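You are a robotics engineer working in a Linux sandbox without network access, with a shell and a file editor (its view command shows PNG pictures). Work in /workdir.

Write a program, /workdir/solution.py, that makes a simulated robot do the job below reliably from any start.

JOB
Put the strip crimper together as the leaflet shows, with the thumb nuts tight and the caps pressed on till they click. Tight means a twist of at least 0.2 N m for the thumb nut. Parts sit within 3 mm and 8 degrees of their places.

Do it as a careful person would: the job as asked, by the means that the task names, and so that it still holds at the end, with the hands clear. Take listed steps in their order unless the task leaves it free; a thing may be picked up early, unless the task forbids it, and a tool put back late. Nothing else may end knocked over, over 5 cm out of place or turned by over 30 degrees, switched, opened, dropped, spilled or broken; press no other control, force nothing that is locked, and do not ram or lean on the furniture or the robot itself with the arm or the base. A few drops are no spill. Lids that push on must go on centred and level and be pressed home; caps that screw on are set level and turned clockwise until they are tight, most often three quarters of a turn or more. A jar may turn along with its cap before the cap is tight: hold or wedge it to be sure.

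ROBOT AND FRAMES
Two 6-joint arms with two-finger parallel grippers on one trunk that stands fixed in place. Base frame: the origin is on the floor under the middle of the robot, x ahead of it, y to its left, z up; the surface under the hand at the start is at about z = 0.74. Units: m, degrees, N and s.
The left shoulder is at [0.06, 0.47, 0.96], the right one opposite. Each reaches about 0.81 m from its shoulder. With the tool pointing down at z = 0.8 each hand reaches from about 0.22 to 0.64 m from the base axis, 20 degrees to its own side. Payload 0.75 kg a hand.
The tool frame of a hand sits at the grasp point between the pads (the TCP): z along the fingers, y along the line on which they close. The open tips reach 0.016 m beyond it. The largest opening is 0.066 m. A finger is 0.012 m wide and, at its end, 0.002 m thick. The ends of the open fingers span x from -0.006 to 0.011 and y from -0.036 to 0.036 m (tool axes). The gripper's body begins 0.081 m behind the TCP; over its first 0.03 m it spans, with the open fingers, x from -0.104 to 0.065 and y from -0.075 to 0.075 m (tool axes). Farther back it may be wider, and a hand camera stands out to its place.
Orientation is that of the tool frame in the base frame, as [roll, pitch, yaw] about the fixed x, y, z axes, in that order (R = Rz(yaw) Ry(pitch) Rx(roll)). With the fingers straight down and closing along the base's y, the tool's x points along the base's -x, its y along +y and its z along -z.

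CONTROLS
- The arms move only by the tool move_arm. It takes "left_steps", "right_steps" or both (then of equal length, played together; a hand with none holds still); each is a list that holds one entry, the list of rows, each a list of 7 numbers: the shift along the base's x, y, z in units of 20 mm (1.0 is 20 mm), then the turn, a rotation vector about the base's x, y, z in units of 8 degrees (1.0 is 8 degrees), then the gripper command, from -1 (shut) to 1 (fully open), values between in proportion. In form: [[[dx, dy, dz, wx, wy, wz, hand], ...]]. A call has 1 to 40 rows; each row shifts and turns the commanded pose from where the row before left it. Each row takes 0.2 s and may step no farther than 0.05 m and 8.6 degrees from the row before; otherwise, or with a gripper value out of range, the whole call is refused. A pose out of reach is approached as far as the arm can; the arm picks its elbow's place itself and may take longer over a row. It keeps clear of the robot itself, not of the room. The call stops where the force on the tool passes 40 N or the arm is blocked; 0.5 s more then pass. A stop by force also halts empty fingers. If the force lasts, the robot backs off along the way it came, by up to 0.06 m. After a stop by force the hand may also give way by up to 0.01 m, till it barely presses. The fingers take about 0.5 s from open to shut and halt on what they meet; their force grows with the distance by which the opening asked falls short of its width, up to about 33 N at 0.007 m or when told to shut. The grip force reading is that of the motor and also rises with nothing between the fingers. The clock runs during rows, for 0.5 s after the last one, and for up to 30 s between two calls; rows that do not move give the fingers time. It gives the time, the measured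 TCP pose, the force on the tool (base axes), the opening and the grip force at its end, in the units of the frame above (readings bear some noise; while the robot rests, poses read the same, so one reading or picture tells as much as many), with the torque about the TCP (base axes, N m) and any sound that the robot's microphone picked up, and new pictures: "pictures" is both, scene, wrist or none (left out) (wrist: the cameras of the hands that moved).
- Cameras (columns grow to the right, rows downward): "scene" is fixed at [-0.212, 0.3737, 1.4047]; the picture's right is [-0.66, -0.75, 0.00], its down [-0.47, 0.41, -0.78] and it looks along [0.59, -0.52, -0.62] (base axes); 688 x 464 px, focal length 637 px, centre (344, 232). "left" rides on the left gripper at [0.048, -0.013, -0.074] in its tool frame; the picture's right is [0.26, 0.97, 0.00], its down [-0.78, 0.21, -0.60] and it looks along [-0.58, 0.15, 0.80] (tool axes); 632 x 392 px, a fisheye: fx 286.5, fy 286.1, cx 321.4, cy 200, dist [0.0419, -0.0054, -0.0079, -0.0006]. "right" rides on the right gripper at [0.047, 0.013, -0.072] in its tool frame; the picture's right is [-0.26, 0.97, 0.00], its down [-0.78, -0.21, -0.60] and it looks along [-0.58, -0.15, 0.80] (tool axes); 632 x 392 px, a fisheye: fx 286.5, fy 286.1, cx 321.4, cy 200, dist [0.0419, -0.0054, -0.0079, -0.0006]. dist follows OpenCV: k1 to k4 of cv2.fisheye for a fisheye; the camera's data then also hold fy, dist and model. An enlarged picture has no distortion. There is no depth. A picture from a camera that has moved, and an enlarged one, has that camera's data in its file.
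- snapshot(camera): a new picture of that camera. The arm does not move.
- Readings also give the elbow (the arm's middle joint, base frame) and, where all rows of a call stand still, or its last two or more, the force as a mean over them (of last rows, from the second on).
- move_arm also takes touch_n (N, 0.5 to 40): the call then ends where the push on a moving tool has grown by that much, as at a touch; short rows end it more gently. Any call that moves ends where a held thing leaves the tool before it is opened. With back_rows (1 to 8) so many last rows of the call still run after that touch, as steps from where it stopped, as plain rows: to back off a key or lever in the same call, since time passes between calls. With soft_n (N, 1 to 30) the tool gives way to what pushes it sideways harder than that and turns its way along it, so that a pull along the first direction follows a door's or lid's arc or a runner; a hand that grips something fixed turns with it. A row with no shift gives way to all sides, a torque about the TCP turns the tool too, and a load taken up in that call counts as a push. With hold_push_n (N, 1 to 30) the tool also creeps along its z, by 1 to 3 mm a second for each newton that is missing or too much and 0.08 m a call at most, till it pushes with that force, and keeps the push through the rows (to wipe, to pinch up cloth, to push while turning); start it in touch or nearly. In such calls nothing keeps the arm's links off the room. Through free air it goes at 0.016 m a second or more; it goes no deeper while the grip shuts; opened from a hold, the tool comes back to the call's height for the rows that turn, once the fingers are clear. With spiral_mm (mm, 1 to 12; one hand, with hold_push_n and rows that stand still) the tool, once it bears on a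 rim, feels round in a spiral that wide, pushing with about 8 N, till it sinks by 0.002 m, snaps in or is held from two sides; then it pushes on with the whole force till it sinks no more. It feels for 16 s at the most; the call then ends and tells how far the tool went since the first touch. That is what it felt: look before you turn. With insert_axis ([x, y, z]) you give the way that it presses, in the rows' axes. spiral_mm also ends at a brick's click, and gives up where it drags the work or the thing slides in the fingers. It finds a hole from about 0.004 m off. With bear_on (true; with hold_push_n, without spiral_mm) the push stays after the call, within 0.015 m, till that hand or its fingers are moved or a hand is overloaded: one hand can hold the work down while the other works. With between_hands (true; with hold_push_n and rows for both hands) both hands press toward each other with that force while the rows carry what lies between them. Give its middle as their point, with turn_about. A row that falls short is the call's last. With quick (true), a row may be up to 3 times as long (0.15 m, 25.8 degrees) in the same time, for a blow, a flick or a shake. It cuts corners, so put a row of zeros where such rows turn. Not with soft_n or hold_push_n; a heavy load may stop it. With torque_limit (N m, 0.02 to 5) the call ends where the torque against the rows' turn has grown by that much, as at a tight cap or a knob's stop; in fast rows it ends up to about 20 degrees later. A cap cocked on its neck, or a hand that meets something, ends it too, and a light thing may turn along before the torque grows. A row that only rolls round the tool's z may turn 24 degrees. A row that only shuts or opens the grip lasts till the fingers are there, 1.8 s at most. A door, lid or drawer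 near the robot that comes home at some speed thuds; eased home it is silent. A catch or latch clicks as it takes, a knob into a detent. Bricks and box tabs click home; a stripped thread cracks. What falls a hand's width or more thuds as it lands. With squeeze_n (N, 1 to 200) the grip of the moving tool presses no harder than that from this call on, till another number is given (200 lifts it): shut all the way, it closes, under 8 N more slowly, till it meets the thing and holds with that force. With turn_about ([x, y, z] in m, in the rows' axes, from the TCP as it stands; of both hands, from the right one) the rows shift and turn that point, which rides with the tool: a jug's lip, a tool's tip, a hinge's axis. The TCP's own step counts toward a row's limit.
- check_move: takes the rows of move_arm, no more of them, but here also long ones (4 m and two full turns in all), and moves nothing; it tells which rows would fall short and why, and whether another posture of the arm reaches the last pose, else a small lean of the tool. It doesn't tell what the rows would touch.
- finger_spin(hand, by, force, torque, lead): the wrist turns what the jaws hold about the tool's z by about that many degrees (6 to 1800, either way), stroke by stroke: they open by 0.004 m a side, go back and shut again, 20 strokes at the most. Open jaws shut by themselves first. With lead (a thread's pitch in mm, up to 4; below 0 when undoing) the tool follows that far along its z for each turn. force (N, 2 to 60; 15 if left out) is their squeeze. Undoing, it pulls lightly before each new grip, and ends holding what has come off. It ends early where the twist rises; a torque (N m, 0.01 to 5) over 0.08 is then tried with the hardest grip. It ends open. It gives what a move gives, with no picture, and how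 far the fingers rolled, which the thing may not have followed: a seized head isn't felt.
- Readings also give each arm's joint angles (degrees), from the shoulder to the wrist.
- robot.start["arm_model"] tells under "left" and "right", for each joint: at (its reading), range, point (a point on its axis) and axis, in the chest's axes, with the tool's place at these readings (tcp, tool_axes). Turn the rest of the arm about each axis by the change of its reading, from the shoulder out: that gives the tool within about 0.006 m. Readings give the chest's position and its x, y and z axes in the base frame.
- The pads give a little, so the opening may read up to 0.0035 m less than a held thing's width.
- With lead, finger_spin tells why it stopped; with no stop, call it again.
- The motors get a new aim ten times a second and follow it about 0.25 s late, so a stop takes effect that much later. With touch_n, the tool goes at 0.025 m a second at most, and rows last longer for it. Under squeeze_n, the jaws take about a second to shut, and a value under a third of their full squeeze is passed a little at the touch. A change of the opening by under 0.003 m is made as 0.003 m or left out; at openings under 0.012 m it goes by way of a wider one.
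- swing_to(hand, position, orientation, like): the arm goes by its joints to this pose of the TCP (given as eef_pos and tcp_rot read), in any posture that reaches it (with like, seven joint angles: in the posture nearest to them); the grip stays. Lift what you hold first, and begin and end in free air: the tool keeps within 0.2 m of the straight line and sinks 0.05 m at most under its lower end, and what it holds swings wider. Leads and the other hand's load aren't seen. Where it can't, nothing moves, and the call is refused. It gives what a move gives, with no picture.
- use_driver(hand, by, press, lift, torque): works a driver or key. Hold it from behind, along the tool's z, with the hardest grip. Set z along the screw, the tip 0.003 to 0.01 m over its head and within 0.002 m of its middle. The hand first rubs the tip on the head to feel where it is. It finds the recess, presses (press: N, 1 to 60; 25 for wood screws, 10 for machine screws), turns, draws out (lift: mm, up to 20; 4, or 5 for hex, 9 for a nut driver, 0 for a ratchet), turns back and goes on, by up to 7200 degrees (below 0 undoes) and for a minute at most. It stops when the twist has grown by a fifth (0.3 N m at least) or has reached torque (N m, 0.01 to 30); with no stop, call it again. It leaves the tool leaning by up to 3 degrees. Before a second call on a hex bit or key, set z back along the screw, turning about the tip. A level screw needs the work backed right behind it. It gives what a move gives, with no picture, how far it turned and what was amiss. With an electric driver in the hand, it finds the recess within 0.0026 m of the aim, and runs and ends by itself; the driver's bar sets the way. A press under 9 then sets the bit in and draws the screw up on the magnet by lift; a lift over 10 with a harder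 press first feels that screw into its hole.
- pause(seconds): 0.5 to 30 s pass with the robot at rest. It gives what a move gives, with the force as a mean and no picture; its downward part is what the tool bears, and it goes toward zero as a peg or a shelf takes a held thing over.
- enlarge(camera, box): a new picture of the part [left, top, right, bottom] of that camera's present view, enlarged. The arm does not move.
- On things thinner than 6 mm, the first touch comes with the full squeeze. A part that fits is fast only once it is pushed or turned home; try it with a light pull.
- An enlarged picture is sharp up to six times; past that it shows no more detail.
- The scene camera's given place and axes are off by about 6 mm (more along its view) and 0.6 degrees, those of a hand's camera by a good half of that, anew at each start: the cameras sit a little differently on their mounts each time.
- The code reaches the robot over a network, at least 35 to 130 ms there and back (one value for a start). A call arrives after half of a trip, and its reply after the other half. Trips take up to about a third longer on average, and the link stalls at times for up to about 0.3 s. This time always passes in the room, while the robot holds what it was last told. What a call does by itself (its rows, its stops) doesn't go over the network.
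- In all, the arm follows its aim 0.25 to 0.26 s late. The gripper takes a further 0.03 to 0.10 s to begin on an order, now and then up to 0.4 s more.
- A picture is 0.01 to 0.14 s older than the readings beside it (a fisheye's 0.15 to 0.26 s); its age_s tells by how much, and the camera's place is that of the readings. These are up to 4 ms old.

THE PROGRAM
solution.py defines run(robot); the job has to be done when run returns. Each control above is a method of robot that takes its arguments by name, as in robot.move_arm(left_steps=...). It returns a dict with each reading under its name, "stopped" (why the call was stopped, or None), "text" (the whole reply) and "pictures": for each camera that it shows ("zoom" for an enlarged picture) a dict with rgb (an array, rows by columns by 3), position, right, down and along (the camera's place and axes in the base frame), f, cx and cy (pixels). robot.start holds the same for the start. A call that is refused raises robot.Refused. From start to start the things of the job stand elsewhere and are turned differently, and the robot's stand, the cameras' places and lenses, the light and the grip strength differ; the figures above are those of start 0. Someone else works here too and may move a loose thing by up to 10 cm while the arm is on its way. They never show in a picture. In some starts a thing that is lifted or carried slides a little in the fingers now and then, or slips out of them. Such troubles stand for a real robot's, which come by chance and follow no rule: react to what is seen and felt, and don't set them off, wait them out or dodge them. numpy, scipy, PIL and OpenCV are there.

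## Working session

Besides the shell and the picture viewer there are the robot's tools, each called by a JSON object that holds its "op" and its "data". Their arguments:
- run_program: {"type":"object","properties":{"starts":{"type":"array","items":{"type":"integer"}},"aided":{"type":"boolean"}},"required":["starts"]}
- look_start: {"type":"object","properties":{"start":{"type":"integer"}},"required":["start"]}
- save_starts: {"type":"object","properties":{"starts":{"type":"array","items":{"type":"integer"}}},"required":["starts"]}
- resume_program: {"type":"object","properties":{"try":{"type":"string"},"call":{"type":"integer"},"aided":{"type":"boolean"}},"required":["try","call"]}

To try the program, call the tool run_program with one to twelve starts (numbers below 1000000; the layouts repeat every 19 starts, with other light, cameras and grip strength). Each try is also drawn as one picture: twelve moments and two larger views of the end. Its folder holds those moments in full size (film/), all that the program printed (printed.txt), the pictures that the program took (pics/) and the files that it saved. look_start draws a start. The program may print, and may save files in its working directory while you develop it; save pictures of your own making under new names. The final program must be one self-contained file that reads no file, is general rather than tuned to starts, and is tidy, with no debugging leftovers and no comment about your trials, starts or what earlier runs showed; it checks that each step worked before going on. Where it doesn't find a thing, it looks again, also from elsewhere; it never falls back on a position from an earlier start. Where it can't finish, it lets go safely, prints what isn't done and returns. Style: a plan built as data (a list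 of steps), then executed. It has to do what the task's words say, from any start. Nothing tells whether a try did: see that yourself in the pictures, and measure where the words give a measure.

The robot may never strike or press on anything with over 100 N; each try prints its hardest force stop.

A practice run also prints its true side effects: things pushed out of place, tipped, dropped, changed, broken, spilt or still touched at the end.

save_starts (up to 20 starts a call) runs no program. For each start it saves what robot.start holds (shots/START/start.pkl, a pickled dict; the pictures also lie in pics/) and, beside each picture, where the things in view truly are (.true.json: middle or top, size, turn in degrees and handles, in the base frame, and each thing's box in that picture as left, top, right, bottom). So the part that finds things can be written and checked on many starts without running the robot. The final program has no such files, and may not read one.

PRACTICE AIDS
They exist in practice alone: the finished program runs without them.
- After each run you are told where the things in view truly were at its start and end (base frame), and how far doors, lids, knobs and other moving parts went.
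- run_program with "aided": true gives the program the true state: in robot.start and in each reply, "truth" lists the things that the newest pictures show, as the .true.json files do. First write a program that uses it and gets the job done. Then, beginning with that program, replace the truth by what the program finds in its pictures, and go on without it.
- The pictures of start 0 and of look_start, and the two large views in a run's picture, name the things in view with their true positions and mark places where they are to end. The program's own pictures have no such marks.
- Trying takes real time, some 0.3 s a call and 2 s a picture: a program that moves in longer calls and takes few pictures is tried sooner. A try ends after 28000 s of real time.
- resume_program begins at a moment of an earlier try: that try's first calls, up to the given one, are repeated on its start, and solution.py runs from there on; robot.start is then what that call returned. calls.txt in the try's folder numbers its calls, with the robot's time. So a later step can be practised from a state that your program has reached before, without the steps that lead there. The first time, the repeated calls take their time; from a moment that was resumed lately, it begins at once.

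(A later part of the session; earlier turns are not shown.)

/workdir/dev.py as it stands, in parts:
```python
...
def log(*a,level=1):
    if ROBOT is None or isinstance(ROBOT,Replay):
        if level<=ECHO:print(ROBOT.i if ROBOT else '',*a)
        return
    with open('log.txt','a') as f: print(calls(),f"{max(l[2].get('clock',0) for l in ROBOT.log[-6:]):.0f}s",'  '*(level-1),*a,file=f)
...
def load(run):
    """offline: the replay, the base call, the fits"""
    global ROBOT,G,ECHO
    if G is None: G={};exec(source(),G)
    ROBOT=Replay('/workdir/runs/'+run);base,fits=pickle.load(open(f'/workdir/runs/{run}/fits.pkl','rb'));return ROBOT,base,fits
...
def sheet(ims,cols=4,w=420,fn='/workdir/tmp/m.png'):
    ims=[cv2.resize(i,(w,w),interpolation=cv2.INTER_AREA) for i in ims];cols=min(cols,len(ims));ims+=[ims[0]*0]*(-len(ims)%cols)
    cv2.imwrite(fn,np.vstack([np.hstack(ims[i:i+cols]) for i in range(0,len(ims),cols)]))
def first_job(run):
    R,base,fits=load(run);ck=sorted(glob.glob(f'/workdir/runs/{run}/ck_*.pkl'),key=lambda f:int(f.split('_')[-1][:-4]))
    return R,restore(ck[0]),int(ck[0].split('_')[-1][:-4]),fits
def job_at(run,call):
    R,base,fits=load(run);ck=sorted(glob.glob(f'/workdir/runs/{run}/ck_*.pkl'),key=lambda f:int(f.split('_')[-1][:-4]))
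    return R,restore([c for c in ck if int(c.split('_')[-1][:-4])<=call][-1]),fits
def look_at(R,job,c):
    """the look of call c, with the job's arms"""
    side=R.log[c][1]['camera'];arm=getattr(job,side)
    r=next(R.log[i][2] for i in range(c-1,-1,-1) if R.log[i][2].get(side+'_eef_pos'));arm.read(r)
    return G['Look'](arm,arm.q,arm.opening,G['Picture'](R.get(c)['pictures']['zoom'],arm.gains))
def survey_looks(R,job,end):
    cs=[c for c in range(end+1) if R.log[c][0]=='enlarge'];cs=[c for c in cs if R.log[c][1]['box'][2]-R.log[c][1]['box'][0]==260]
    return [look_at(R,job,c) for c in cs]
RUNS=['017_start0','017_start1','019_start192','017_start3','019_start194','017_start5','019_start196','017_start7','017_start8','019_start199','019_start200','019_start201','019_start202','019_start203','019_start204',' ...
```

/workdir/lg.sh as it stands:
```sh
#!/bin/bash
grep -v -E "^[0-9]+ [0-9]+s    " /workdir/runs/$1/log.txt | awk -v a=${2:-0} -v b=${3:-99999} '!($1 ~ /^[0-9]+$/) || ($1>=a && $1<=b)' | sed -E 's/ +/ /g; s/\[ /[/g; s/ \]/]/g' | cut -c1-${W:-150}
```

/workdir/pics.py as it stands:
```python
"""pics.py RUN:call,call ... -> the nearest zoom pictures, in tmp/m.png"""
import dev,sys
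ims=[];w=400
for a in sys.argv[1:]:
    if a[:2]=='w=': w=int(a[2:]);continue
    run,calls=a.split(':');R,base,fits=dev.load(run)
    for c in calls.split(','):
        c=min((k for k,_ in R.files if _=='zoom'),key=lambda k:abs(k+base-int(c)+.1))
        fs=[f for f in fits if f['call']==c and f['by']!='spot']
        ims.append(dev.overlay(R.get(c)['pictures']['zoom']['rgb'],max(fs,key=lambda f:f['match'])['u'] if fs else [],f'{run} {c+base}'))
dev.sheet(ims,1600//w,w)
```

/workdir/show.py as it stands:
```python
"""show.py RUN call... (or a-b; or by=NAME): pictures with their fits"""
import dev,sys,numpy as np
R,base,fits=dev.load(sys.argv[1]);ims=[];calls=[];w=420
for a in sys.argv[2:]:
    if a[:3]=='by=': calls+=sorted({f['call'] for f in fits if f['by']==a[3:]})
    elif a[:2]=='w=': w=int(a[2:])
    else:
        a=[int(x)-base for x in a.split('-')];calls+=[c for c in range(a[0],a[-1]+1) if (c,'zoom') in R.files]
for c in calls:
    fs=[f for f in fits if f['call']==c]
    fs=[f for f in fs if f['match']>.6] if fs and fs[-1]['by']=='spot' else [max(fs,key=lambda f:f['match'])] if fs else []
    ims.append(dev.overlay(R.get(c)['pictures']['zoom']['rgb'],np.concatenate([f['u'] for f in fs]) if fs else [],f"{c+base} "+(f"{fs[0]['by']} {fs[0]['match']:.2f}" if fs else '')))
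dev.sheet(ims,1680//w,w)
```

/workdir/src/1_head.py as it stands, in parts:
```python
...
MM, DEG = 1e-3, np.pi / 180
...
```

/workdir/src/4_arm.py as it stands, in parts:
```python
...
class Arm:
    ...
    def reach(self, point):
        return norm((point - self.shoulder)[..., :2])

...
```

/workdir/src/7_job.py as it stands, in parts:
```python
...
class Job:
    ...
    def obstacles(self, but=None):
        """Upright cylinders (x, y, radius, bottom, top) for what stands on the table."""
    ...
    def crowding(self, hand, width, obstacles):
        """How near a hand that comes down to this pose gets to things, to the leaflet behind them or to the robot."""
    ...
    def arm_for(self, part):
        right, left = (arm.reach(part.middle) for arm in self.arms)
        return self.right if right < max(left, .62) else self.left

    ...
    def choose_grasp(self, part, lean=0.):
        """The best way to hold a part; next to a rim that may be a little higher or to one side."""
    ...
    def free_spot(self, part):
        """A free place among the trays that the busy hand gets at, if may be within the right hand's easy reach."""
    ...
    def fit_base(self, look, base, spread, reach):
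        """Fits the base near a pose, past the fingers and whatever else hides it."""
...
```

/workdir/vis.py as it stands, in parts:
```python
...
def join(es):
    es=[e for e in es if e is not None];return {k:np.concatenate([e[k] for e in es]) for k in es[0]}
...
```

```bash
cd /workdir && cat > tmp/chk1.py <<'EOF'
import sys;sys.path.insert(0,'/workdir')
import dev,numpy as np,time
dev.ECHO=0
for n,run in enumerate(dev.RUNS):
    if len(sys.argv)>1 and str(n) not in sys.argv[1:]: continue
    R,job,end,fits=dev.first_job(run);G=dev.G;DEG=G['DEG']
    looks=dev.survey_looks(R,job,end)[:12]
    t=time.time();job.trays=G['find_trays'](looks,G['TABLE']);t1=time.time()-t
    job.blocked=[];job.missed={}
    print('layout',n,run,'trays',[(T[:2,3].round(3).tolist(),round(G['heading'](T)/DEG,1)) for T in job.trays],f'{t1:.1f}s',len(job.loose))
    out=[];tm=0;ts=0
    for part in job.loose:
        arm=job.busy=job.arm_for(part)
        lean=0;sp=''
        if not(arm is job.right and arm.reach(part.middle)<G['REACH']):
            t=time.time();pt=job.free_spot(part);ts=max(ts,time.time()-t);lean=G['lean_for'](max(arm.reach(part.middle),arm.reach(pt)))
            sp=f' ->{pt[:2].round(2).tolist()} R{job.right.reach(pt):.2f}'
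        t=time.time()
        try: hand=job.choose_grasp(part,lean)
        except G['Trouble'] as e: out.append(f'!!{part.kind.name} {e}');continue
        tm=max(tm,time.time()-t)
        c=job.crowding(hand,G['HOLDS'][part.kind].width,job.obstacles(but=part))
        rim=min([abs(G['beyond_rim'](tr,part.middle)) for tr in job.trays]+[1])
        if c>.8 or sp: out.append(f'{part.kind.name[:7]} {arm.side[0]} c{c:.1f} rim{rim*1000:.0f} lean{lean/DEG:.0f}{sp}')
    print('   ',f'tmax {tm:.1f} {ts:.1f}','; '.join(out))
EOF
python3 tmp/chk1.py
```

```text
layout 0 017_start0 trays [([0.384, 0.008], np.float64(-1.5)), ([0.378, -0.532], np.float64(0.0))] 1.6s 17
    tmax 0.2 0.0 thumb n r c0.0 rim104 lean9 ->[0.37, -0.16] R0.44; steel b r c0.0 rim47 lean4 ->[0.46, -0.09] R0.55; thumb n r c0.2 rim53 lean34 ->[0.37, -0.16] R0.44; spacer  r c0.0 rim98 lean10 ->[0.34, 0.0] R0.55; guide r l c0.0 rim56 lean0 ->[0.31, -0.01] R0.52; steel b r c0.0 rim49 lean6 ->[0.41, -0.15] R0.47
layout 1 017_start1 trays [([0.438, -0.422], np.float64(0.0)), ([0.432, 0.116], np.float64(1.5))] 1.5s 18
    tmax 0.3 0.0 green c l c0.0 rim89 lean0 ->[0.28, 0.03] R0.55; plain r l c0.0 rim58 lean5 ->[0.29, -0.05] R0.48; thumb n l c0.0 rim22 lean5 ->[0.3, -0.05] R0.49; steel b l c0.0 rim46 lean24 ->[0.36, -0.04] R0.52; thumb n l c0.0 rim81 lean0 ->[0.28, -0.02] R0.50; bronze  r c0.0 rim50 lean12 ->[0.34, -0.05] R0.50; thumb n l c0.0 rim42 lean0 ->[0.28, -0.02] R0.50; guide r l c0.1 rim14 lean0 ->[0.28, 0.03] R0.55; spacer  l c0.0 rim21 lean0 ->[0.28, 0.03] R0.55; steel b r c1.2 rim41 lean39 ->[0.53, -0.18] R0.55
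layout 2 019_start192 trays [([0.49, 0.142], np.float64(6.0)), ([0.486, -0.372], np.float64(0.0))] 1.7s 17
    tmax 0.2 0.0 red cap r c1.4 rim11 lean0; green c l c0.0 rim89 lean0 ->[0.32, 0.01] R0.55; plain r l c0.0 rim57 lean13 ->[0.33, 0.0] R0.55; thumb n l c0.0 rim70 lean18 ->[0.36, -0.03] R0.54; bronze  l c0.0 rim46 lean0 ->[0.34, -0.0] R0.55; steel b l c0.0 rim47 lean34 ->[0.37, -0.02] R0.55; guide r l c0.0 rim21 lean0 ->[0.34, 0.0] R0.55; thumb n l c0.0 rim69 lean0 ->[0.34, 0.0] R0.55; spacer  l c0.0 rim39 lean0 ->[0.32, 0.01] R0.55; thumb n l c0.1 rim15 lean0 ->[0.32, 0.01] R0.55
layout 3 017_start3 trays [([0.488, 0.02], np.float64(0.0)), ([0.49, -0.52], np.float64(0.0))] 1.5s 17
    tmax 0.3 0.0 green c l c0.0 rim54 lean0 ->[0.28, 0.0] R0.52; bridge  r c1.7 rim49 lean0; plain r r c0.0 rim57 lean16 ->[0.32, -0.05] R0.49; thumb n l c0.0 rim73 lean3 ->[0.32, -0.03] R0.51; thumb n l c0.0 rim40 lean0 ->[0.3, -0.02] R0.51; spacer  r c0.0 rim38 lean6 ->[0.32, 0.02] R0.55; guide r r c0.1 rim48 lean17 ->[0.28, -0.0] R0.51; steel b r c0.0 rim49 lean33 ->[0.5, -0.14] R0.55; thumb n l c1.7 rim22 lean12 ->[0.33, -0.03] R0.51; guide r r c0.8 rim10 lean0
layout 4 019_start194 trays [([0.388, 0.112], np.float64(0.0)), ([0.384, -0.43], np.float64(0.0))] 1.6s 19
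    tmax 0.2 0.0 green c l c0.0 rim81 lean0 ->[0.28, 0.01] R0.52; knob r c0.9 rim35 lean0; plain r r c0.0 rim59 lean19 ->[0.48, -0.12] R0.55; thumb n l c0.0 rim13 lean0 ->[0.28, 0.01] R0.52; thumb n l c0.0 rim63 lean0 ->[0.28, 0.01] R0.52; steel b l c0.0 rim48 lean14 ->[0.28, 0.01] R0.52; thumb n l c0.0 rim27 lean0 ->[0.28, 0.01] R0.52; bronze  r c0.0 rim50 lean4 ->[0.31, 0.02] R0.55; spacer  l c0.0 rim63 lean0 ->[0.28, 0.01] R0.52; guide r l c0.0 rim53 lean0 ->[0.28, 0.01] R0.52; !!red cap no way to take the red cap; steel b l c0.0 rim129 lean44 ->[0.28, 0.01] R0.52
layout 5 017_start5 trays [([0.38, 0.012], np.float64(0.0)), ([0.37, -0.52], np.float64(1.5))] 1.5s 18
    tmax 0.2 0.0 green c r c0.0 rim116 lean8 ->[0.31, -0.01] R0.52; guide r l c0.0 rim54 lean0 ->[0.29, 0.03] R0.55; thumb n r c0.0 rim98 lean8 ->[0.33, 0.01] R0.55; steel b r c0.0 rim49 lean4 ->[0.45, -0.09] R0.54; thumb n l c0.0 rim26 lean0 ->[0.29, 0.01] R0.53; thumb n l c0.0 rim39 lean5 ->[0.3, 0.0] R0.53; spacer  l c0.0 rim71 lean0 ->[0.29, 0.03] R0.55; steel b r c5.2 rim40 lean25 ->[0.48, -0.14] R0.53
layout 6 019_start196 trays [([0.434, 0.164], np.float64(0.0)), ([0.434, -0.376], np.float64(0.0))] 1.7s 18
    tmax 0.2 0.0 plain r l c0.0 rim58 lean0 ->[0.28, 0.02] R0.54; green c l c0.1 rim51 lean0 ->[0.28, 0.03] R0.55; thumb n l c0.0 rim47 lean0 ->[0.28, 0.03] R0.54; steel b l c0.0 rim48 lean13 ->[0.29, 0.02] R0.54; spacer  l c0.0 rim59 lean0 ->[0.28, 0.03] R0.55; thumb n l c0.0 rim45 lean23 ->[0.28, 0.03] R0.54; bronze  l c0.0 rim47 lean0 ->[0.28, 0.03] R0.54; thumb n l c0.0 rim55 lean0 ->[0.28, 0.03] R0.54; guide r l c0.0 rim18 lean0 ->[0.28, 0.03] R0.55; !!steel bush no way to take the steel bush
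layout 7 017_start7 trays [([0.42, 0.046], np.float64(-4.5)), ([0.428, -0.476], np.float64(0.0))] 1.6s 18
    tmax 0.2 0.0 bridge  r c3.6 rim48 lean0; red cap r c1.8 rim12 lean0; plain r r c0.0 rim57 lean5 ->[0.49, -0.13] R0.55; green c l c0.0 rim112 lean3 ->[0.32, 0.01] R0.55; thumb n l c0.0 rim67 lean20 ->[0.28, -0.1] R0.43; spacer  r c0.0 rim82 lean17 ->[0.42, -0.11] R0.50; guide r l c0.2 rim31 lean0 ->[0.32, 0.01] R0.55; thumb n l c0.0 rim78 lean0 ->[0.32, 0.01] R0.55; steel b r c0.0 rim48 lean18 ->[0.48, -0.12] R0.55; thumb n l c0.0 rim69 lean0 ->[0.32, 0.01] R0.55; thumb n l c5.5 rim15 lean0 ->[0.32, 0.01] R0.55
layout 8 017_start8 trays [([0.43, -0.526], np.float64(0.0)), ([0.418, 0.012], np.float64(1.5))] 1.6s 17
    tmax 0.3 0.0 green c l c0.5 rim14 lean6 ->[0.37, -0.02] R0.55; thumb n l c0.0 rim24 lean6 ->[0.37, -0.02] R0.55; steel b r c0.0 rim48 lean13 ->[0.5, -0.14] R0.55; guide r l c0.0 rim41 lean6 ->[0.37, -0.02] R0.55; thumb n l c0.0 rim70 lean6 ->[0.37, -0.02] R0.55; thumb n r c0.7 rim13 lean30 ->[0.51, -0.15] R0.55
layout 9 019_start199 trays [([0.408, -0.466], np.float64(-3.0)), ([0.41, 0.066], np.float64(3.0))] 1.5s 17
    tmax 0.2 0.0 green c l c0.1 rim14 lean0 ->[0.31, 0.02] R0.55; plain r r c0.0 rim58 lean11 ->[0.42, -0.11] R0.51; thumb n l c0.0 rim108 lean15 ->[0.28, -0.09] R0.44; steel b r c0.0 rim48 lean26 ->[0.46, -0.09] R0.55; spacer  l c0.0 rim94 lean0 ->[0.31, 0.02] R0.55; thumb n l c0.0 rim30 lean15 ->[0.28, -0.09] R0.44; guide r l c0.0 rim53 lean15 ->[0.28, -0.09] R0.44; thumb n l c4.5 rim71 lean39 ->[0.39, -0.1] R0.50
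layout 10 019_start200 trays [([0.444, -0.462], np.float64(0.0)), ([0.44, 0.052], np.float64(1.5))] 1.4s 19
    tmax 0.2 0.0 green c r c10.8 rim9 lean8 ->[0.28, 0.03] R0.54; plain r r c0.0 rim58 lean13 ->[0.3, -0.12] R0.43; thumb n l c0.0 rim21 lean20 ->[0.28, 0.01] R0.53; thumb n l c0.0 rim89 lean0 ->[0.28, 0.01] R0.53; steel b r c0.0 rim48 lean28 ->[0.37, -0.11] R0.47; guide r l c0.0 rim44 lean0 ->[0.28, 0.02] R0.53; spacer  l c0.0 rim109 lean0 ->[0.28, 0.01] R0.53; thumb n l c0.0 rim65 lean0 ->[0.28, 0.01] R0.53; !!bridge plate no way to take the bridge plate; steel b r c0.3 rim45 lean34 ->[0.55, -0.27] R0.53
layout 11 019_start201 trays [([0.402, -0.374], np.float64(0.0)), ([0.446, 0.158], np.float64(0.0))] 1.7s 18
    tmax 0.3 0.0 plain r l c0.0 rim59 lean0 ->[0.32, -0.01] R0.52; green c l c0.0 rim119 lean0 ->[0.34, 0.0] R0.55; thumb n l c0.0 rim11 lean16 ->[0.36, -0.01] R0.55; bronze  l c0.0 rim50 lean0 ->[0.34, -0.0] R0.54; steel b l c0.0 rim49 lean17 ->[0.36, -0.01] R0.55; thumb n l c0.0 rim40 lean0 ->[0.28, 0.03] R0.55; spacer  l c0.0 rim62 lean0 ->[0.28, 0.03] R0.55; guide r l c0.1 rim15 lean0 ->[0.28, 0.03] R0.55; thumb n l c0.0 rim65 lean0 ->[0.28, 0.03] R0.55; !!bridge plate no way to take the bridge plate
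layout 12 019_start202 trays [([0.484, 0.01], np.float64(0.0)), ([0.47, -0.512], np.float64(-3.0))] 2.0s 17
    tmax 0.3 0.0 green c r c0.0 rim39 lean11 ->[0.31, 0.02] R0.55; plain r r c0.0 rim59 lean13 ->[0.38, -0.16] R0.44; thumb n l c0.0 rim44 lean0 ->[0.32, 0.0] R0.54; guide r l c0.0 rim74 lean0 ->[0.32, 0.0] R0.54; thumb n r c0.0 rim48 lean11 ->[0.32, 0.0] R0.54; spacer  l c0.0 rim12 lean0 ->[0.33, 0.01] R0.55; steel b r c0.0 rim48 lean29 ->[0.5, -0.15] R0.55; thumb n l c0.0 rim34 lean0 ->[0.32, 0.0] R0.54
layout 13 019_start203 trays [([0.404, -0.366], np.float64(0.0)), ([0.424, 0.166], np.float64(0.0))] 1.7s 18
    tmax 0.3 0.0 green c l c0.0 rim33 lean0 ->[0.28, 0.02] R0.54; thumb n l c0.0 rim105 lean0 ->[0.34, -0.0] R0.55; plain r l c0.0 rim57 lean0 ->[0.34, -0.01] R0.54; steel b l c0.0 rim48 lean10 ->[0.37, -0.02] R0.55; bronze  l c0.0 rim49 lean0 ->[0.33, 0.0] R0.55; thumb n l c0.0 rim29 lean24 ->[0.36, -0.01] R0.55; thumb n l c0.0 rim47 lean0 ->[0.28, 0.01] R0.53; spacer  l c0.1 rim17 lean0 ->[0.28, 0.02] R0.54; guide r l c0.0 rim10 lean0 ->[0.28, 0.02] R0.53; steel b r c0.7 rim73 lean13 ->[0.52, -0.2] R0.53
layout 14 019_start204 trays [([0.378, 0.122], np.float64(1.5)), ([0.376, -0.41], np.float64(3.0))] 1.8s 20
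    tmax 0.2 0.0 plain r r c0.0 rim58 lean19 ->[0.3, -0.05] R0.48; green c l c0.0 rim109 lean0 ->[0.28, -0.04] R0.48; steel b l c0.0 rim48 lean10 ->[0.36, -0.03] R0.53; spacer  l c0.0 rim21 lean0 ->[0.28, -0.04] R0.48; thumb n l c0.0 rim101 lean0 ->[0.28, -0.04] R0.48; guide r l c0.0 rim72 lean0 ->[0.28, -0.04] R0.48; thumb n l c0.0 rim31 lean0 ->[0.28, -0.04] R0.48; bronze  r c0.0 rim49 lean5 ->[0.29, 0.03] R0.55; thumb n l c0.0 rim75 lean29 ->[0.36, -0.04] R0.52; !!bridge plate no way to take the bridge plate; steel b l c0.0 rim36 lean31 ->[0.39, -0.03] R0.55; !!bridge plate no way to take the bridge plate
layout 15 017_start15 trays [([0.444, 0.054], np.float64(3.0)), ([0.426, -0.45], np.float64(3.0))] 1.8s 19
    tmax 0.2 0.0 green c l c0.0 rim31 lean0 ->[0.28, 0.03] R0.55; plain r r c0.0 rim59 lean15 ->[0.28, -0.02] R0.50; spacer  l c0.0 rim33 lean0 ->[0.28, 0.03] R0.55; thumb n l c0.0 rim46 lean33 ->[0.29, -0.01] R0.51; thumb n l c0.0 rim34 lean0 ->[0.28, 0.03] R0.55; guide r r c0.0 rim69 lean17 ->[0.29, 0.03] R0.54; steel b r c0.0 rim50 lean31 ->[0.47, -0.1] R0.55; thumb n l c1.6 rim20 lean0 ->[0.28, 0.03] R0.55; !!bridge plate no way to take the bridge plate; !!bridge plate no way to take the bridge plate
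layout 16 017_start16 trays [([0.44, -0.572], np.float64(0.0)), ([0.42, -0.04], np.float64(1.5))] 1.7s 17
    tmax 0.2 0.0 green c l c0.0 rim66 lean9 ->[0.28, -0.07] R0.45; green c r c1.6 rim34 lean0; red cap r c2.9 rim10 lean0; thumb n r c0.0 rim22 lean30 ->[0.55, -0.23] R0.55; bridge  r c1.0 rim49 lean0; spacer  r c0.0 rim54 lean14 ->[0.34, -0.2] R0.38; thumb n r c0.9 rim17 lean0
layout 17 019_start207 trays [([0.432, -0.47], np.float64(0.0)), ([0.44, 0.066], np.float64(1.5))] 2.1s 19
    tmax 0.2 0.0 plain r r c0.0 rim58 lean16 ->[0.47, -0.1] R0.55; green c l c0.0 rim111 lean0 ->[0.28, 0.03] R0.55; thumb n l c0.0 rim68 lean0 ->[0.28, 0.03] R0.54; spacer  l c0.0 rim78 lean0 ->[0.28, 0.03] R0.55; thumb n l c0.0 rim21 lean0 ->[0.28, 0.03] R0.54; thumb n l c0.0 rim27 lean22 ->[0.28, 0.03] R0.54; steel b r c0.0 rim47 lean32 ->[0.45, -0.09] R0.54; guide r l c0.0 rim27 lean0 ->[0.28, 0.03] R0.55; !!steel bush no way to take the steel bush; steel b r c0.0 rim75 lean30 ->[0.52, -0.16] R0.55
layout 18 019_start208 trays [([0.426, -0.466], np.float64(0.0)), ([0.426, 0.066], np.float64(0.0))] 1.6s 17
    tmax 0.3 0.0 plain r r c0.0 rim57 lean12 ->[0.32, -0.11] R0.45; green c l c0.0 rim68 lean0 ->[0.28, 0.03] R0.55; thumb n l c0.0 rim98 lean11 ->[0.28, -0.08] R0.45; thumb n l c0.0 rim46 lean12 ->[0.28, -0.08] R0.44; thumb n l c0.0 rim102 lean12 ->[0.28, -0.08] R0.44; spacer  l c0.0 rim54 lean0 ->[0.28, 0.03] R0.55; guide r l c0.0 rim14 lean11 ->[0.28, -0.08] R0.45; steel b r c0.0 rim47 lean27 ->[0.46, -0.09] R0.55
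```

```bash
cd /workdir && cat > tmp/chk2.py <<'EOF'
import sys;sys.path.insert(0,'/workdir')
import dev,numpy as np,time,pickle
dev.ECHO=0
runs=['019_start191']+dev.RUNS
for run in runs:
    R,base,fits=dev.load(run);G=dev.G;DEG=G['DEG']
    job=G['Job'](R)
    cs=[c for c in range(len(R.log)) if R.log[c][0]=='enlarge']
    fing=[c for c in cs[:6] if R.log[c][1]['box'][2]-R.log[c][1]['box'][0]!=260][:6]
    out=[]
    for c in fing[:2]:
        look=dev.look_at(R,job,c);m=G['fit_mount'](look);look.arm.mount=G['inv'](m.T);look.arm.gains=G['white_balance'](look)
        out.append((look.arm.side[0],round(m.match,2),look.arm.gains.round(2).tolist()))
    sv=[c for c in cs if R.log[c][1]['box'][2]-R.log[c][1]['box'][0]==260][:13]
    looks=[dev.look_at(R,job,c) for c in sv]
    t=time.time();sl=[G['blue_slab'](l,.74) for l in looks[:12]];t=time.time()-t
    share,slab=max(sl,key=lambda s:s[0])
    t2=time.time();f=G['fit_base_afresh'](looks[12],.74) if len(looks)>12 else None;t2=time.time()-t2
    print(run,out,f'share {share:.2f}',slab[:2,3].round(3),round(G['heading'](slab)/DEG),f'{t:.1f}s','afresh',f and round(f.match,2),f'{t2:.1f}s')
EOF
python3 tmp/chk2.py
```

```text
019_start191 [('r', 0.95, [0.95, 1.12, 1.17]), ('l', 1.0, [1.12, 1.12, 1.19])] share 0.92 [ 0.388 -0.183] 48 4.0s afresh 0.83 0.4s
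017_start0 [('l', 0.97, [0.94, 0.97, 1.0])] share 0.87 [ 0.388 -0.249] 16 3.5s afresh 0.0 0.3s
017_start1 [('r', 0.9, [1.02, 0.96, 0.88]), ('l', 1.0, [1.06, 1.08, 1.09])] share 0.92 [ 0.388 -0.18 ] 48 3.5s afresh 0.84 0.4s
019_start192 [('r', 0.93, [0.87, 0.91, 0.88]), ('l', 1.0, [1.01, 1.02, 1.02])] share 0.92 [ 0.505 -0.087] 160 3.7s afresh 0.83 0.3s
017_start3 [('r', 0.91, [1.1, 0.99, 0.88]), ('l', 1.0, [0.99, 1.04, 1.08])] share 0.84 [ 0.451 -0.282] 128 3.5s afresh 0.71 0.4s
019_start194 [('r', 0.97, [0.83, 0.83, 0.81]), ('l', 1.0, [0.91, 0.97, 1.01])] share 0.87 [ 0.343 -0.153] 84 3.6s afresh 0.84 0.3s
017_start5 [('r', 0.97, [1.05, 0.95, 0.89]), ('l', 0.96, [1.3, 1.38, 1.48])] share 0.85 [ 0.319 -0.237] 128 3.9s afresh 0.81 0.4s
019_start196 [('r', 0.99, [0.96, 0.92, 0.91]), ('l', 1.0, [0.98, 0.96, 0.98])] share 0.89 [ 0.382 -0.111] 100 3.7s afresh 0.81 0.4s
017_start7 [('r', 0.96, [0.99, 1.0, 0.99]), ('l', 1.0, [1.13, 1.13, 1.19])] share 0.87 [ 0.367 -0.207] 160 3.5s afresh 0.84 0.4s
017_start8 [('r', 0.97, [1.12, 1.08, 1.03]), ('l', 1.0, [0.98, 1.06, 1.13])] share 0.88 [ 0.373 -0.273] 168 3.5s afresh 0.84 0.4s
019_start199 [('r', 0.9, [0.98, 0.98, 0.91]), ('l', 1.0, [1.15, 1.21, 1.24])] share 0.72 [ 0.445 -0.216] 20 3.6s afresh 0.75 0.4s
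019_start200 [('r', 0.9, [1.15, 1.06, 0.95]), ('l', 1.0, [1.14, 1.15, 1.15])] share 0.89 [ 0.442 -0.192] 20 3.6s afresh 0.82 0.4s
019_start201 [('r', 0.94, [0.95, 0.99, 1.07]), ('l', 1.0, [1.23, 1.24, 1.29])] share 0.92 [ 0.427 -0.114] 64 3.8s afresh 0.86 0.4s
019_start202 [('r', 0.99, [0.92, 0.88, 0.87]), ('l', 1.0, [1.14, 1.23, 1.33])] share 0.75 [ 0.496 -0.261] 8 3.6s afresh 0.75 0.4s
019_start203 [('r', 0.98, [0.95, 0.98, 0.99]), ('l', 1.0, [1.25, 1.28, 1.4])] share 0.88 [ 0.406 -0.105] 24 3.6s afresh 0.8 0.4s
019_start204 [('r', 1.0, [1.03, 1.01, 0.98]), ('l', 0.99, [0.93, 0.99, 1.03])] share 0.87 [ 0.364 -0.165] 20 3.7s afresh 0.82 0.4s
017_start15 [('r', 0.87, [1.16, 1.14, 1.11]), ('l', 1.0, [0.98, 1.02, 1.09])] share 0.92 [ 0.361 -0.222] 172 3.5s afresh 0.82 0.4s
017_start16 [('r', 0.94, [1.02, 1.0, 0.95]), ('l', 0.99, [1.07, 1.19, 1.3])] share 0.47 [ 0.433 -0.354] 0 3.4s afresh 0.76 0.3s
019_start207 [('r', 0.99, [1.04, 1.05, 1.04]), ('l', 1.0, [0.95, 0.97, 0.99])] share 0.74 [ 0.409 -0.219] 128 3.7s afresh 0.75 0.4s
019_start208 [('r', 0.96, [0.77, 0.74, 0.68]), ('l', 1.0, [0.84, 0.86, 0.84])] share 0.74 [ 0.463 -0.189] 164 3.5s afresh 0.76 0.4s
```

```bash
cd /workdir && cat > tmp/chk3.py <<'EOF'
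import sys;sys.path.insert(0,'/workdir')
import dev,numpy as np,time,pickle
dev.ECHO=0
R,job,end,fits=dev.first_job('017_start16');G=dev.G;DEG=G['DEG'];print(job.base[:3,3],G['heading'](job.base)/DEG)
R,job,fits=dev.job_at('019_start202',846);job.trays=[];job.held=None
for c in range(840,870):
    if c<len(R.log) and R.log[c][0]=='enlarge' and R.log[c][1]['box'][2]-R.log[c][1]['box'][0]==260:
        look=dev.look_at(R,job,c);share,slab=G['blue_slab'](look,.74)
        starts=[job.base];t=time.time()
        middle=np.r_[slab[:2,3],job.base[2,3]]
        slab=G['upright'](middle,G['heading'](job.base)+G['wrap'](G['heading'](slab)-G['heading'](job.base),np.pi))
        starts+=[slab]+G['scatter'](slab,slab[:3,:2].T,.012)
        spread=[.15*DEG,.15*DEG,6*DEG,.02,.02,.002]
        fs=[job.fit_base(look,s,spread,.008) for s in starts];f=max(fs,key=lambda f:f.match)
        print(c,round(share,2),slab[:2,3],job.base[:2,3],[round(x.match,2) for x in fs],f.T[:3,3],round(G['heading'](f.T)/DEG,1),f'{time.time()-t:.1f}')
for run,c in ('019_start194',693),('019_start196',620),('019_start199',157):
    R,job,fits=dev.job_at(run,c)
    c=min((k for k,_ in R.files if _=='zoom'),key=lambda k:abs(k-c+.1))
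    look=dev.look_at(R,job,c)
    print(run,c,[(p.kind.name,p.T[:2,3].round(3).tolist(),round(p.match,2)) for p in G['spot'](look,.74)])
EOF
python3 tmp/chk3.py; ./lg.sh 019_start199 100 135; ./lg.sh 019_start208 215 235
```

```text
[ 0.4544 -0.3069  0.7556] 103.64606067147268
846 0.27 [ 0.505 -0.258] [ 0.4917 -0.2668] [0.14, 0.8, 0.13, 0.47, 0.14, 0.21, 0.21, 0.1, 0.47, 0.11] [ 0.5076 -0.2573  0.7563] 2.5 0.4
848 0.21 [ 0.46  -0.279] [ 0.4917 -0.2668] [0.16, 0.13, 0.25, 0.14, 0.11, 0.26, 0.18, 0.25, 0.17, 0.16] [ 0.4685 -0.275   0.7558] 92.4 0.4
850 0.31 [ 0.508 -0.258] [ 0.4917 -0.2668] [0.2, 0.79, 0.11, 0.46, 0.09, 0.17, 0.16, 0.13, 0.45, 0.11] [ 0.5084 -0.257   0.7563] 2.5 0.4
853 0.27 [ 0.505 -0.258] [ 0.4917 -0.2668] [0.15, 0.81, 0.15, 0.47, 0.17, 0.22, 0.2, 0.13, 0.46, 0.1] [ 0.5073 -0.2575  0.7563] 2.4 0.4
855 0.2 [ 0.463 -0.279] [ 0.4917 -0.2668] [0.15, 0.19, 0.26, 0.22, 0.16, 0.26, 0.2, 0.12, 0.25, 0.1] [ 0.4686 -0.2774  0.7564] 92.6 0.4
857 0.31 [ 0.505 -0.258] [ 0.4917 -0.2668] [0.17, 0.81, 0.14, 0.46, 0.13, 0.19, 0.2, 0.1, 0.46, 0.12] [ 0.5074 -0.2574  0.7563] 2.5 0.4
860 0.27 [ 0.505 -0.258] [ 0.4917 -0.2668] [0.14, 0.8, 0.12, 0.46, 0.17, 0.22, 0.22, 0.08, 0.46, 0.11] [ 0.5076 -0.2575  0.7564] 2.5 0.4
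862 0.21 [ 0.463 -0.285] [ 0.4917 -0.2668] [0.15, 0.18, 0.25, 0.25, 0.14, 0.31, 0.16, 0.27, 0.26, 0.19] [ 0.4692 -0.2864  0.7558] 92.6 0.4
864 0.3 [ 0.508 -0.258] [ 0.4917 -0.2668] [0.18, 0.82, 0.13, 0.47, 0.08, 0.15, 0.17, 0.13, 0.45, 0.09] [ 0.5074 -0.2571  0.7561] 2.5 0.4
867 0.27 [ 0.505 -0.258] [ 0.4917 -0.2668] [0.16, 0.8, 0.12, 0.48, 0.16, 0.22, 0.19, 0.12, 0.46, 0.1] [ 0.508  -0.2576  0.7563] 2.5 0.5
869 0.21 [ 0.463 -0.288] [ 0.4917 -0.2668] [0.14, 0.19, 0.25, 0.25, 0.12, 0.27, 0.16, 0.28, 0.24, 0.2] [ 0.469  -0.275   0.7559] 92.5 0.5
019_start194 693 [('thumb nut', [0.238, -0.036], np.float32(0.66))]
019_start196 620 [('thumb nut', [0.272, 0.035], np.float32(0.73))]
019_start199 157 [('steel bush', [0.442, -0.084], np.float32(0.67))]
101 152s grasp spacer sleeve right yaw 70 lean 0 cost 0.0
105 157s close 0.85 [0.5 0.2 -2.4]
110 164s shut [0.7 -0.2 0.1] opening 0.0147 31.2
114 170s held 0.9 154 moved [0.1 -0.1 0. 0.4 0.3 0.2] at [-0.66 -0.26 12.63] axis [0.1 0.2]
115 170s base 0.72 211 [0.06 0.04 -0. 0.15 -0.13 0.11] sd [0.17 0.1 0.28]
116 172s === step hover 
117 172s held 0.9 154 moved [0.1 -0. 0. -0. -0. 0.1] at [-0.62 -0.25 12.53] axis [0.2 0.2]
118 172s base 0.79 126 [-0.05 0.01 -0.11 -1.51 0.28 0.06] sd [0.11 0.11 0.3]
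122 176s gate 0.053 from [-0.4 0.2 1.4] dip [0.7 0.4 -3.2] to [0.7 0.4 -3.2] [-4.2 -2.4 2.8]
123 179s seat [0.92 0.15 -0.3] [1.6 0.4 7.8]
128 184s check 0.41 [0. -0.1 -0. -0. -1.1 -0.8]
129 184s check 0.43 [-0.1 -0.1 -0. 0. -1.1 1.6]
129 184s TROUBLE the spacer sleeve is not in its place
133 189s base 0.75 492 [0. -0.05 0.34 1.61 -1.74 -0.36] sd [0.07 0.06 0.25]
133 189s base 0.74 492 [0.01 -0.04 0.34 1.62 -1.74 -0.35] sd [0.07 0.06 0.25]
133 189s base 0.76 493 [0.04 -0.07 0.34 1.63 -1.74 -0.34] sd [0.07 0.06 0.25]
133 189s base 0.75 493 [0.03 -0.08 0.34 1.63 -1.74 -0.33] sd [0.07 0.06 0.25]
135 192s base 0.79 465 [0.04 0.05 -0.33 -0.07 1.11 0.01] sd [0.16 0.06 0.19]
215 284s base 0.86 285 [0.01 -0.01 -0.31 0.01 -0.23 0.25] sd [0.08 0.06 0.15]
216 286s === step hover 
217 286s held 0.88 85 moved [0.1 -0.1 0. 0. -0. -0.1] at [-0.26 -0.12 1.97] axis [0.5 0.]
218 286s base 0.91 221 [-0.05 -0. 0.28 -0.06 0.18 -0.06] sd [0.07 0.05 0.12]
222 291s gate 0.034 from [-0.2 -0. 0.7] dip [1.1 0.1 -4.4] to [1.1 0.1 -4.4] [-8. -4.3 1.5]
223 293s seat [0.45 0.33 -0.64] [-5. -2.9 4.8]
228 298s check 0.43 [0.2 -0.2 0. -0.5 0.1 -0.5]
229 298s check 0.43 [0.2 -0. -0. 0.1 -0.2 1.4]
229 298s TROUBLE the bronze collar is not in its place
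233 303s base 0.78 458 [0.09 -0.05 0.22 1.83 -0.38 0.13] sd [0.07 0.07 0.25]
233 303s base 0.78 458 [0.09 -0.05 0.22 1.82 -0.38 0.08] sd [0.07 0.07 0.25]
233 303s base 0.78 460 [0.13 -0.04 0.23 1.82 -0.36 0.1] sd [0.07 0.07 0.25]
233 303s base 0.79 460 [0.13 -0.04 0.23 1.81 -0.37 0.1] sd [0.07 0.07 0.25]
235 305s base 0.85 355 [-0.08 0.03 -0.17 -1.49 -0.03 -0.68] sd [0.05 0.07 0.13]
```

```bash
cd /workdir && cat > tmp/chk4.py <<'EOF'
import sys;sys.path.insert(0,'/workdir')
import dev,numpy as np,time,pickle,cv2
dev.ECHO=0
ims=[]
for run in '017_start16','019_start199':
    R,base,fits=dev.load(run);G=dev.G;DEG=G['DEG']
    job=G['Job'](R)
    cs=[c for c in range(len(R.log)) if R.log[c][0]=='enlarge']
    fing=[c for c in cs[:6] if R.log[c][1]['box'][2]-R.log[c][1]['box'][0]!=260][:6]
    for c in fing[:2]:
        look=dev.look_at(R,job,c);m=G['fit_mount'](look);look.arm.mount=G['inv'](m.T);look.arm.gains=G['white_balance'](look)
    sv=[c for c in cs if R.log[c][1]['box'][2]-R.log[c][1]['box'][0]==260][:13]
    for c in sv[6:8]:
        look=dev.look_at(R,job,c);s=look.picture.smooth
        r,g,b=np.log(s+5).transpose(2,0,1)
        m=(b-g>.19)&(b-r>.25)&(b-r<.75);loose=(b-g>.12)&(b-r>.2)
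        print(run,c,np.percentile((b-g)[loose],[10,50,90]),np.percentile((b-r)[loose],[10,50,90]))
        ims+=[np.uint8(s.clip(0,255))[...,::-1].copy(),np.uint8(m*255)[...,None].repeat(3,2)]
dev.sheet(ims,4,350,'/workdir/tmp/m2.png')
EOF
python3 tmp/chk4.py; python3 pics.py 019_start199:128,135,136 019_start208:228,236
```

```text
017_start16 23 [0.1697 0.2005 0.2262] [0.2435 0.3005 0.3598]
017_start16 25 [0.1555 0.1896 0.2171] [0.2204 0.2854 0.3375]
019_start199 23 [0.1808 0.2079 0.2378] [0.3059 0.3522 0.4159]
019_start199 25 [0.1558 0.1883 0.2245] [0.2593 0.3189 0.3915]
```

View /workdir/tmp/m2.png

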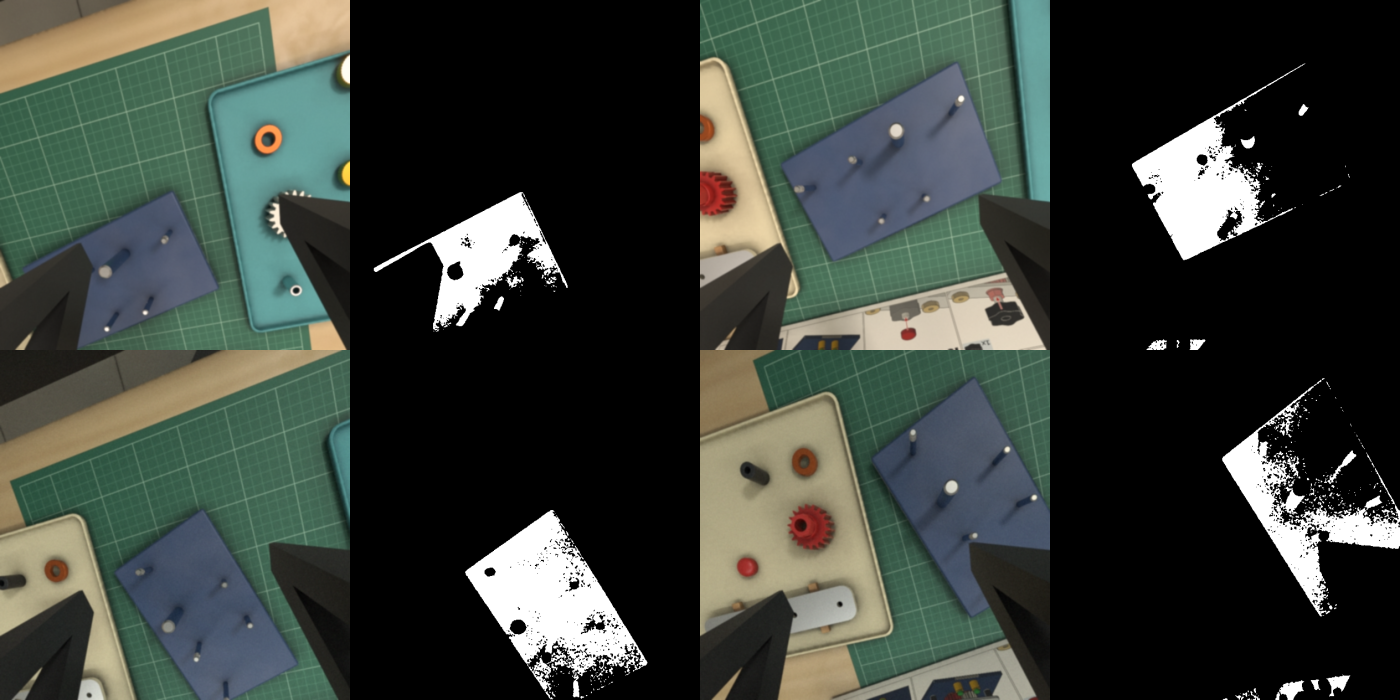

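View /workdir/tmp/m.png

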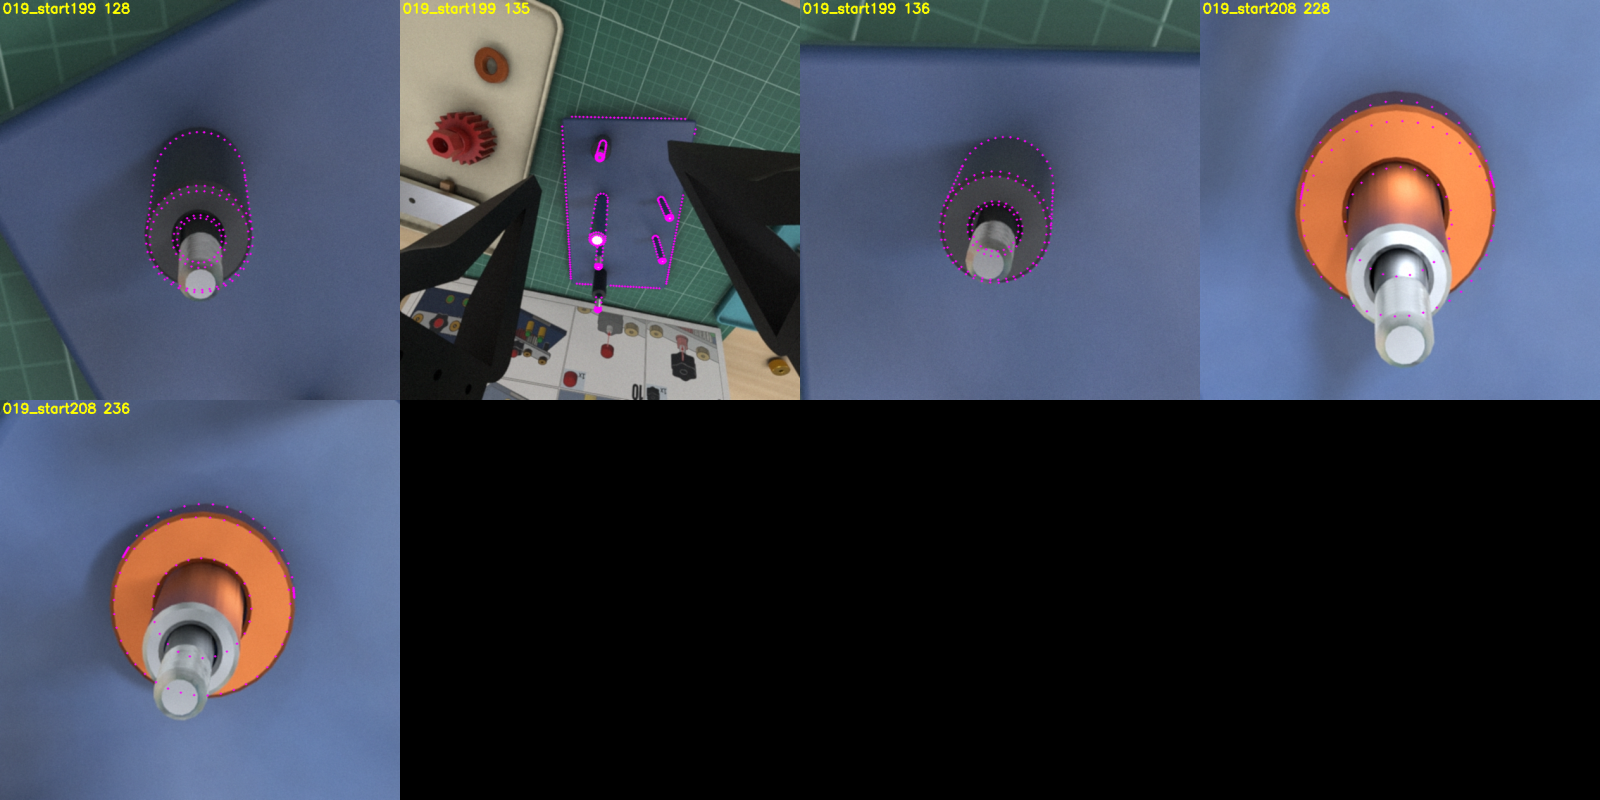

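```bash
cd /workdir && cat > tmp/chk5.py <<'EOF'
import sys;sys.path.insert(0,'/workdir')
import dev,numpy as np,time,pickle,cv2
dev.ECHO=0
for run in dev.RUNS[1:]:
    R,job,end,fits=dev.first_job(run);G=dev.G;DEG=G['DEG']
    cs=[c for c in range(len(R.log)) if R.log[c][0]=='enlarge']
    for c in cs[:2]:
        look=dev.look_at(R,job,c);look.arm.gains=G['white_balance'](look)
    looks=dev.survey_looks(R,job,end)[:12]
    xs,ys=np.arange(.1,.75,.003),np.arange(-.75,.4,.003)
    P=G['apply'](G['inv'](job.base),G['plane'](xs,ys,.756))[...,:2]
    inb=(abs(P)<[.09,.05]).all(-1);outb=(abs(P)>[.12,.08]).any(-1)
    A=[];out=[]
    for l in looks:
        rgb,seen=G['flattened'](l,.756,xs,ys);r,g,b=np.log(rgb+5).transpose(2,0,1)
        A.append(np.c_[b[inb&seen]-g[inb&seen],b[inb&seen]-r[inb&seen]])
        out.append([cv2.blur(np.float32(seen&outb&(b-g>th)&(b-r>.15)&(b-r<.75)),(50,50)).max() for th in (.06,.1,.13,.16,.19)])
    A=np.concatenate(A)
    print(run,'b-g',np.percentile(A[:,0],[10,50,90]).round(2),'b-r',np.percentile(A[:,1],[10,50,90]).round(2),'false',np.max(out,0).round(2))
EOF
python3 tmp/chk5.py
```

```text
017_start1 b-g [0.16 0.23 0.32] b-r [0.23 0.36 0.52] false [0.95 0.11 0.1  0.09 0.07]
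019_start192 b-g [0.21 0.26 0.33] b-r [0.32 0.41 0.51] false [0.94 0.02 0.02 0.01 0.01]
017_start3 b-g [0.15 0.22 0.26] b-r [0.22 0.33 0.42] false [1.   0.69 0.05 0.05 0.03]
019_start194 b-g [0.17 0.22 0.29] b-r [0.27 0.36 0.48] false [0.19 0.18 0.17 0.16 0.15]
017_start5 b-g [0.16 0.23 0.29] b-r [0.22 0.35 0.5 ] false [0.92 0.84 0.11 0.11 0.09]
019_start196 b-g [0.19 0.26 0.32] b-r [0.26 0.39 0.5 ] false [0.15 0.15 0.15 0.14 0.14]
017_start7 b-g [0.17 0.24 0.28] b-r [0.28 0.39 0.48] false [0.96 0.11 0.1  0.09 0.07]
017_start8 b-g [0.16 0.24 0.29] b-r [0.22 0.36 0.47] false [0.97 0.97 0.12 0.11 0.07]
019_start199 b-g [0.17 0.21 0.26] b-r [0.27 0.35 0.44] false [0.96 0.1  0.06 0.05 0.04]
019_start200 b-g [0.17 0.24 0.29] b-r [0.27 0.39 0.5 ] false [0.99 0.17 0.01 0.   0.  ]
019_start201 b-g [0.21 0.27 0.3 ] b-r [0.31 0.39 0.47] false [0.04 0.04 0.04 0.04 0.04]
019_start202 b-g [0.18 0.22 0.27] b-r [0.24 0.32 0.42] false [1.   0.44 0.03 0.02 0.02]
019_start203 b-g [0.2  0.26 0.32] b-r [0.31 0.41 0.5 ] false [0.97 0.34 0.31 0.3  0.28]
019_start204 b-g [0.19 0.23 0.28] b-r [0.27 0.35 0.45] false [0.69 0.12 0.11 0.11 0.07]
017_start15 b-g [0.19 0.24 0.29] b-r [0.32 0.4  0.5 ] false [0.96 0.   0.   0.   0.  ]
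017_start16 b-g [0.15 0.19 0.22] b-r [0.21 0.28 0.35] false [0.95 0.11 0.11 0.04 0.01]
019_start207 b-g [0.12 0.2  0.25] b-r [0.18 0.3  0.4 ] false [0.87 0.06 0.05 0.04 0.02]
019_start208 b-g [0.14 0.22 0.26] b-r [0.23 0.36 0.44] false [0.93 0.29 0.   0.   0.  ]
```

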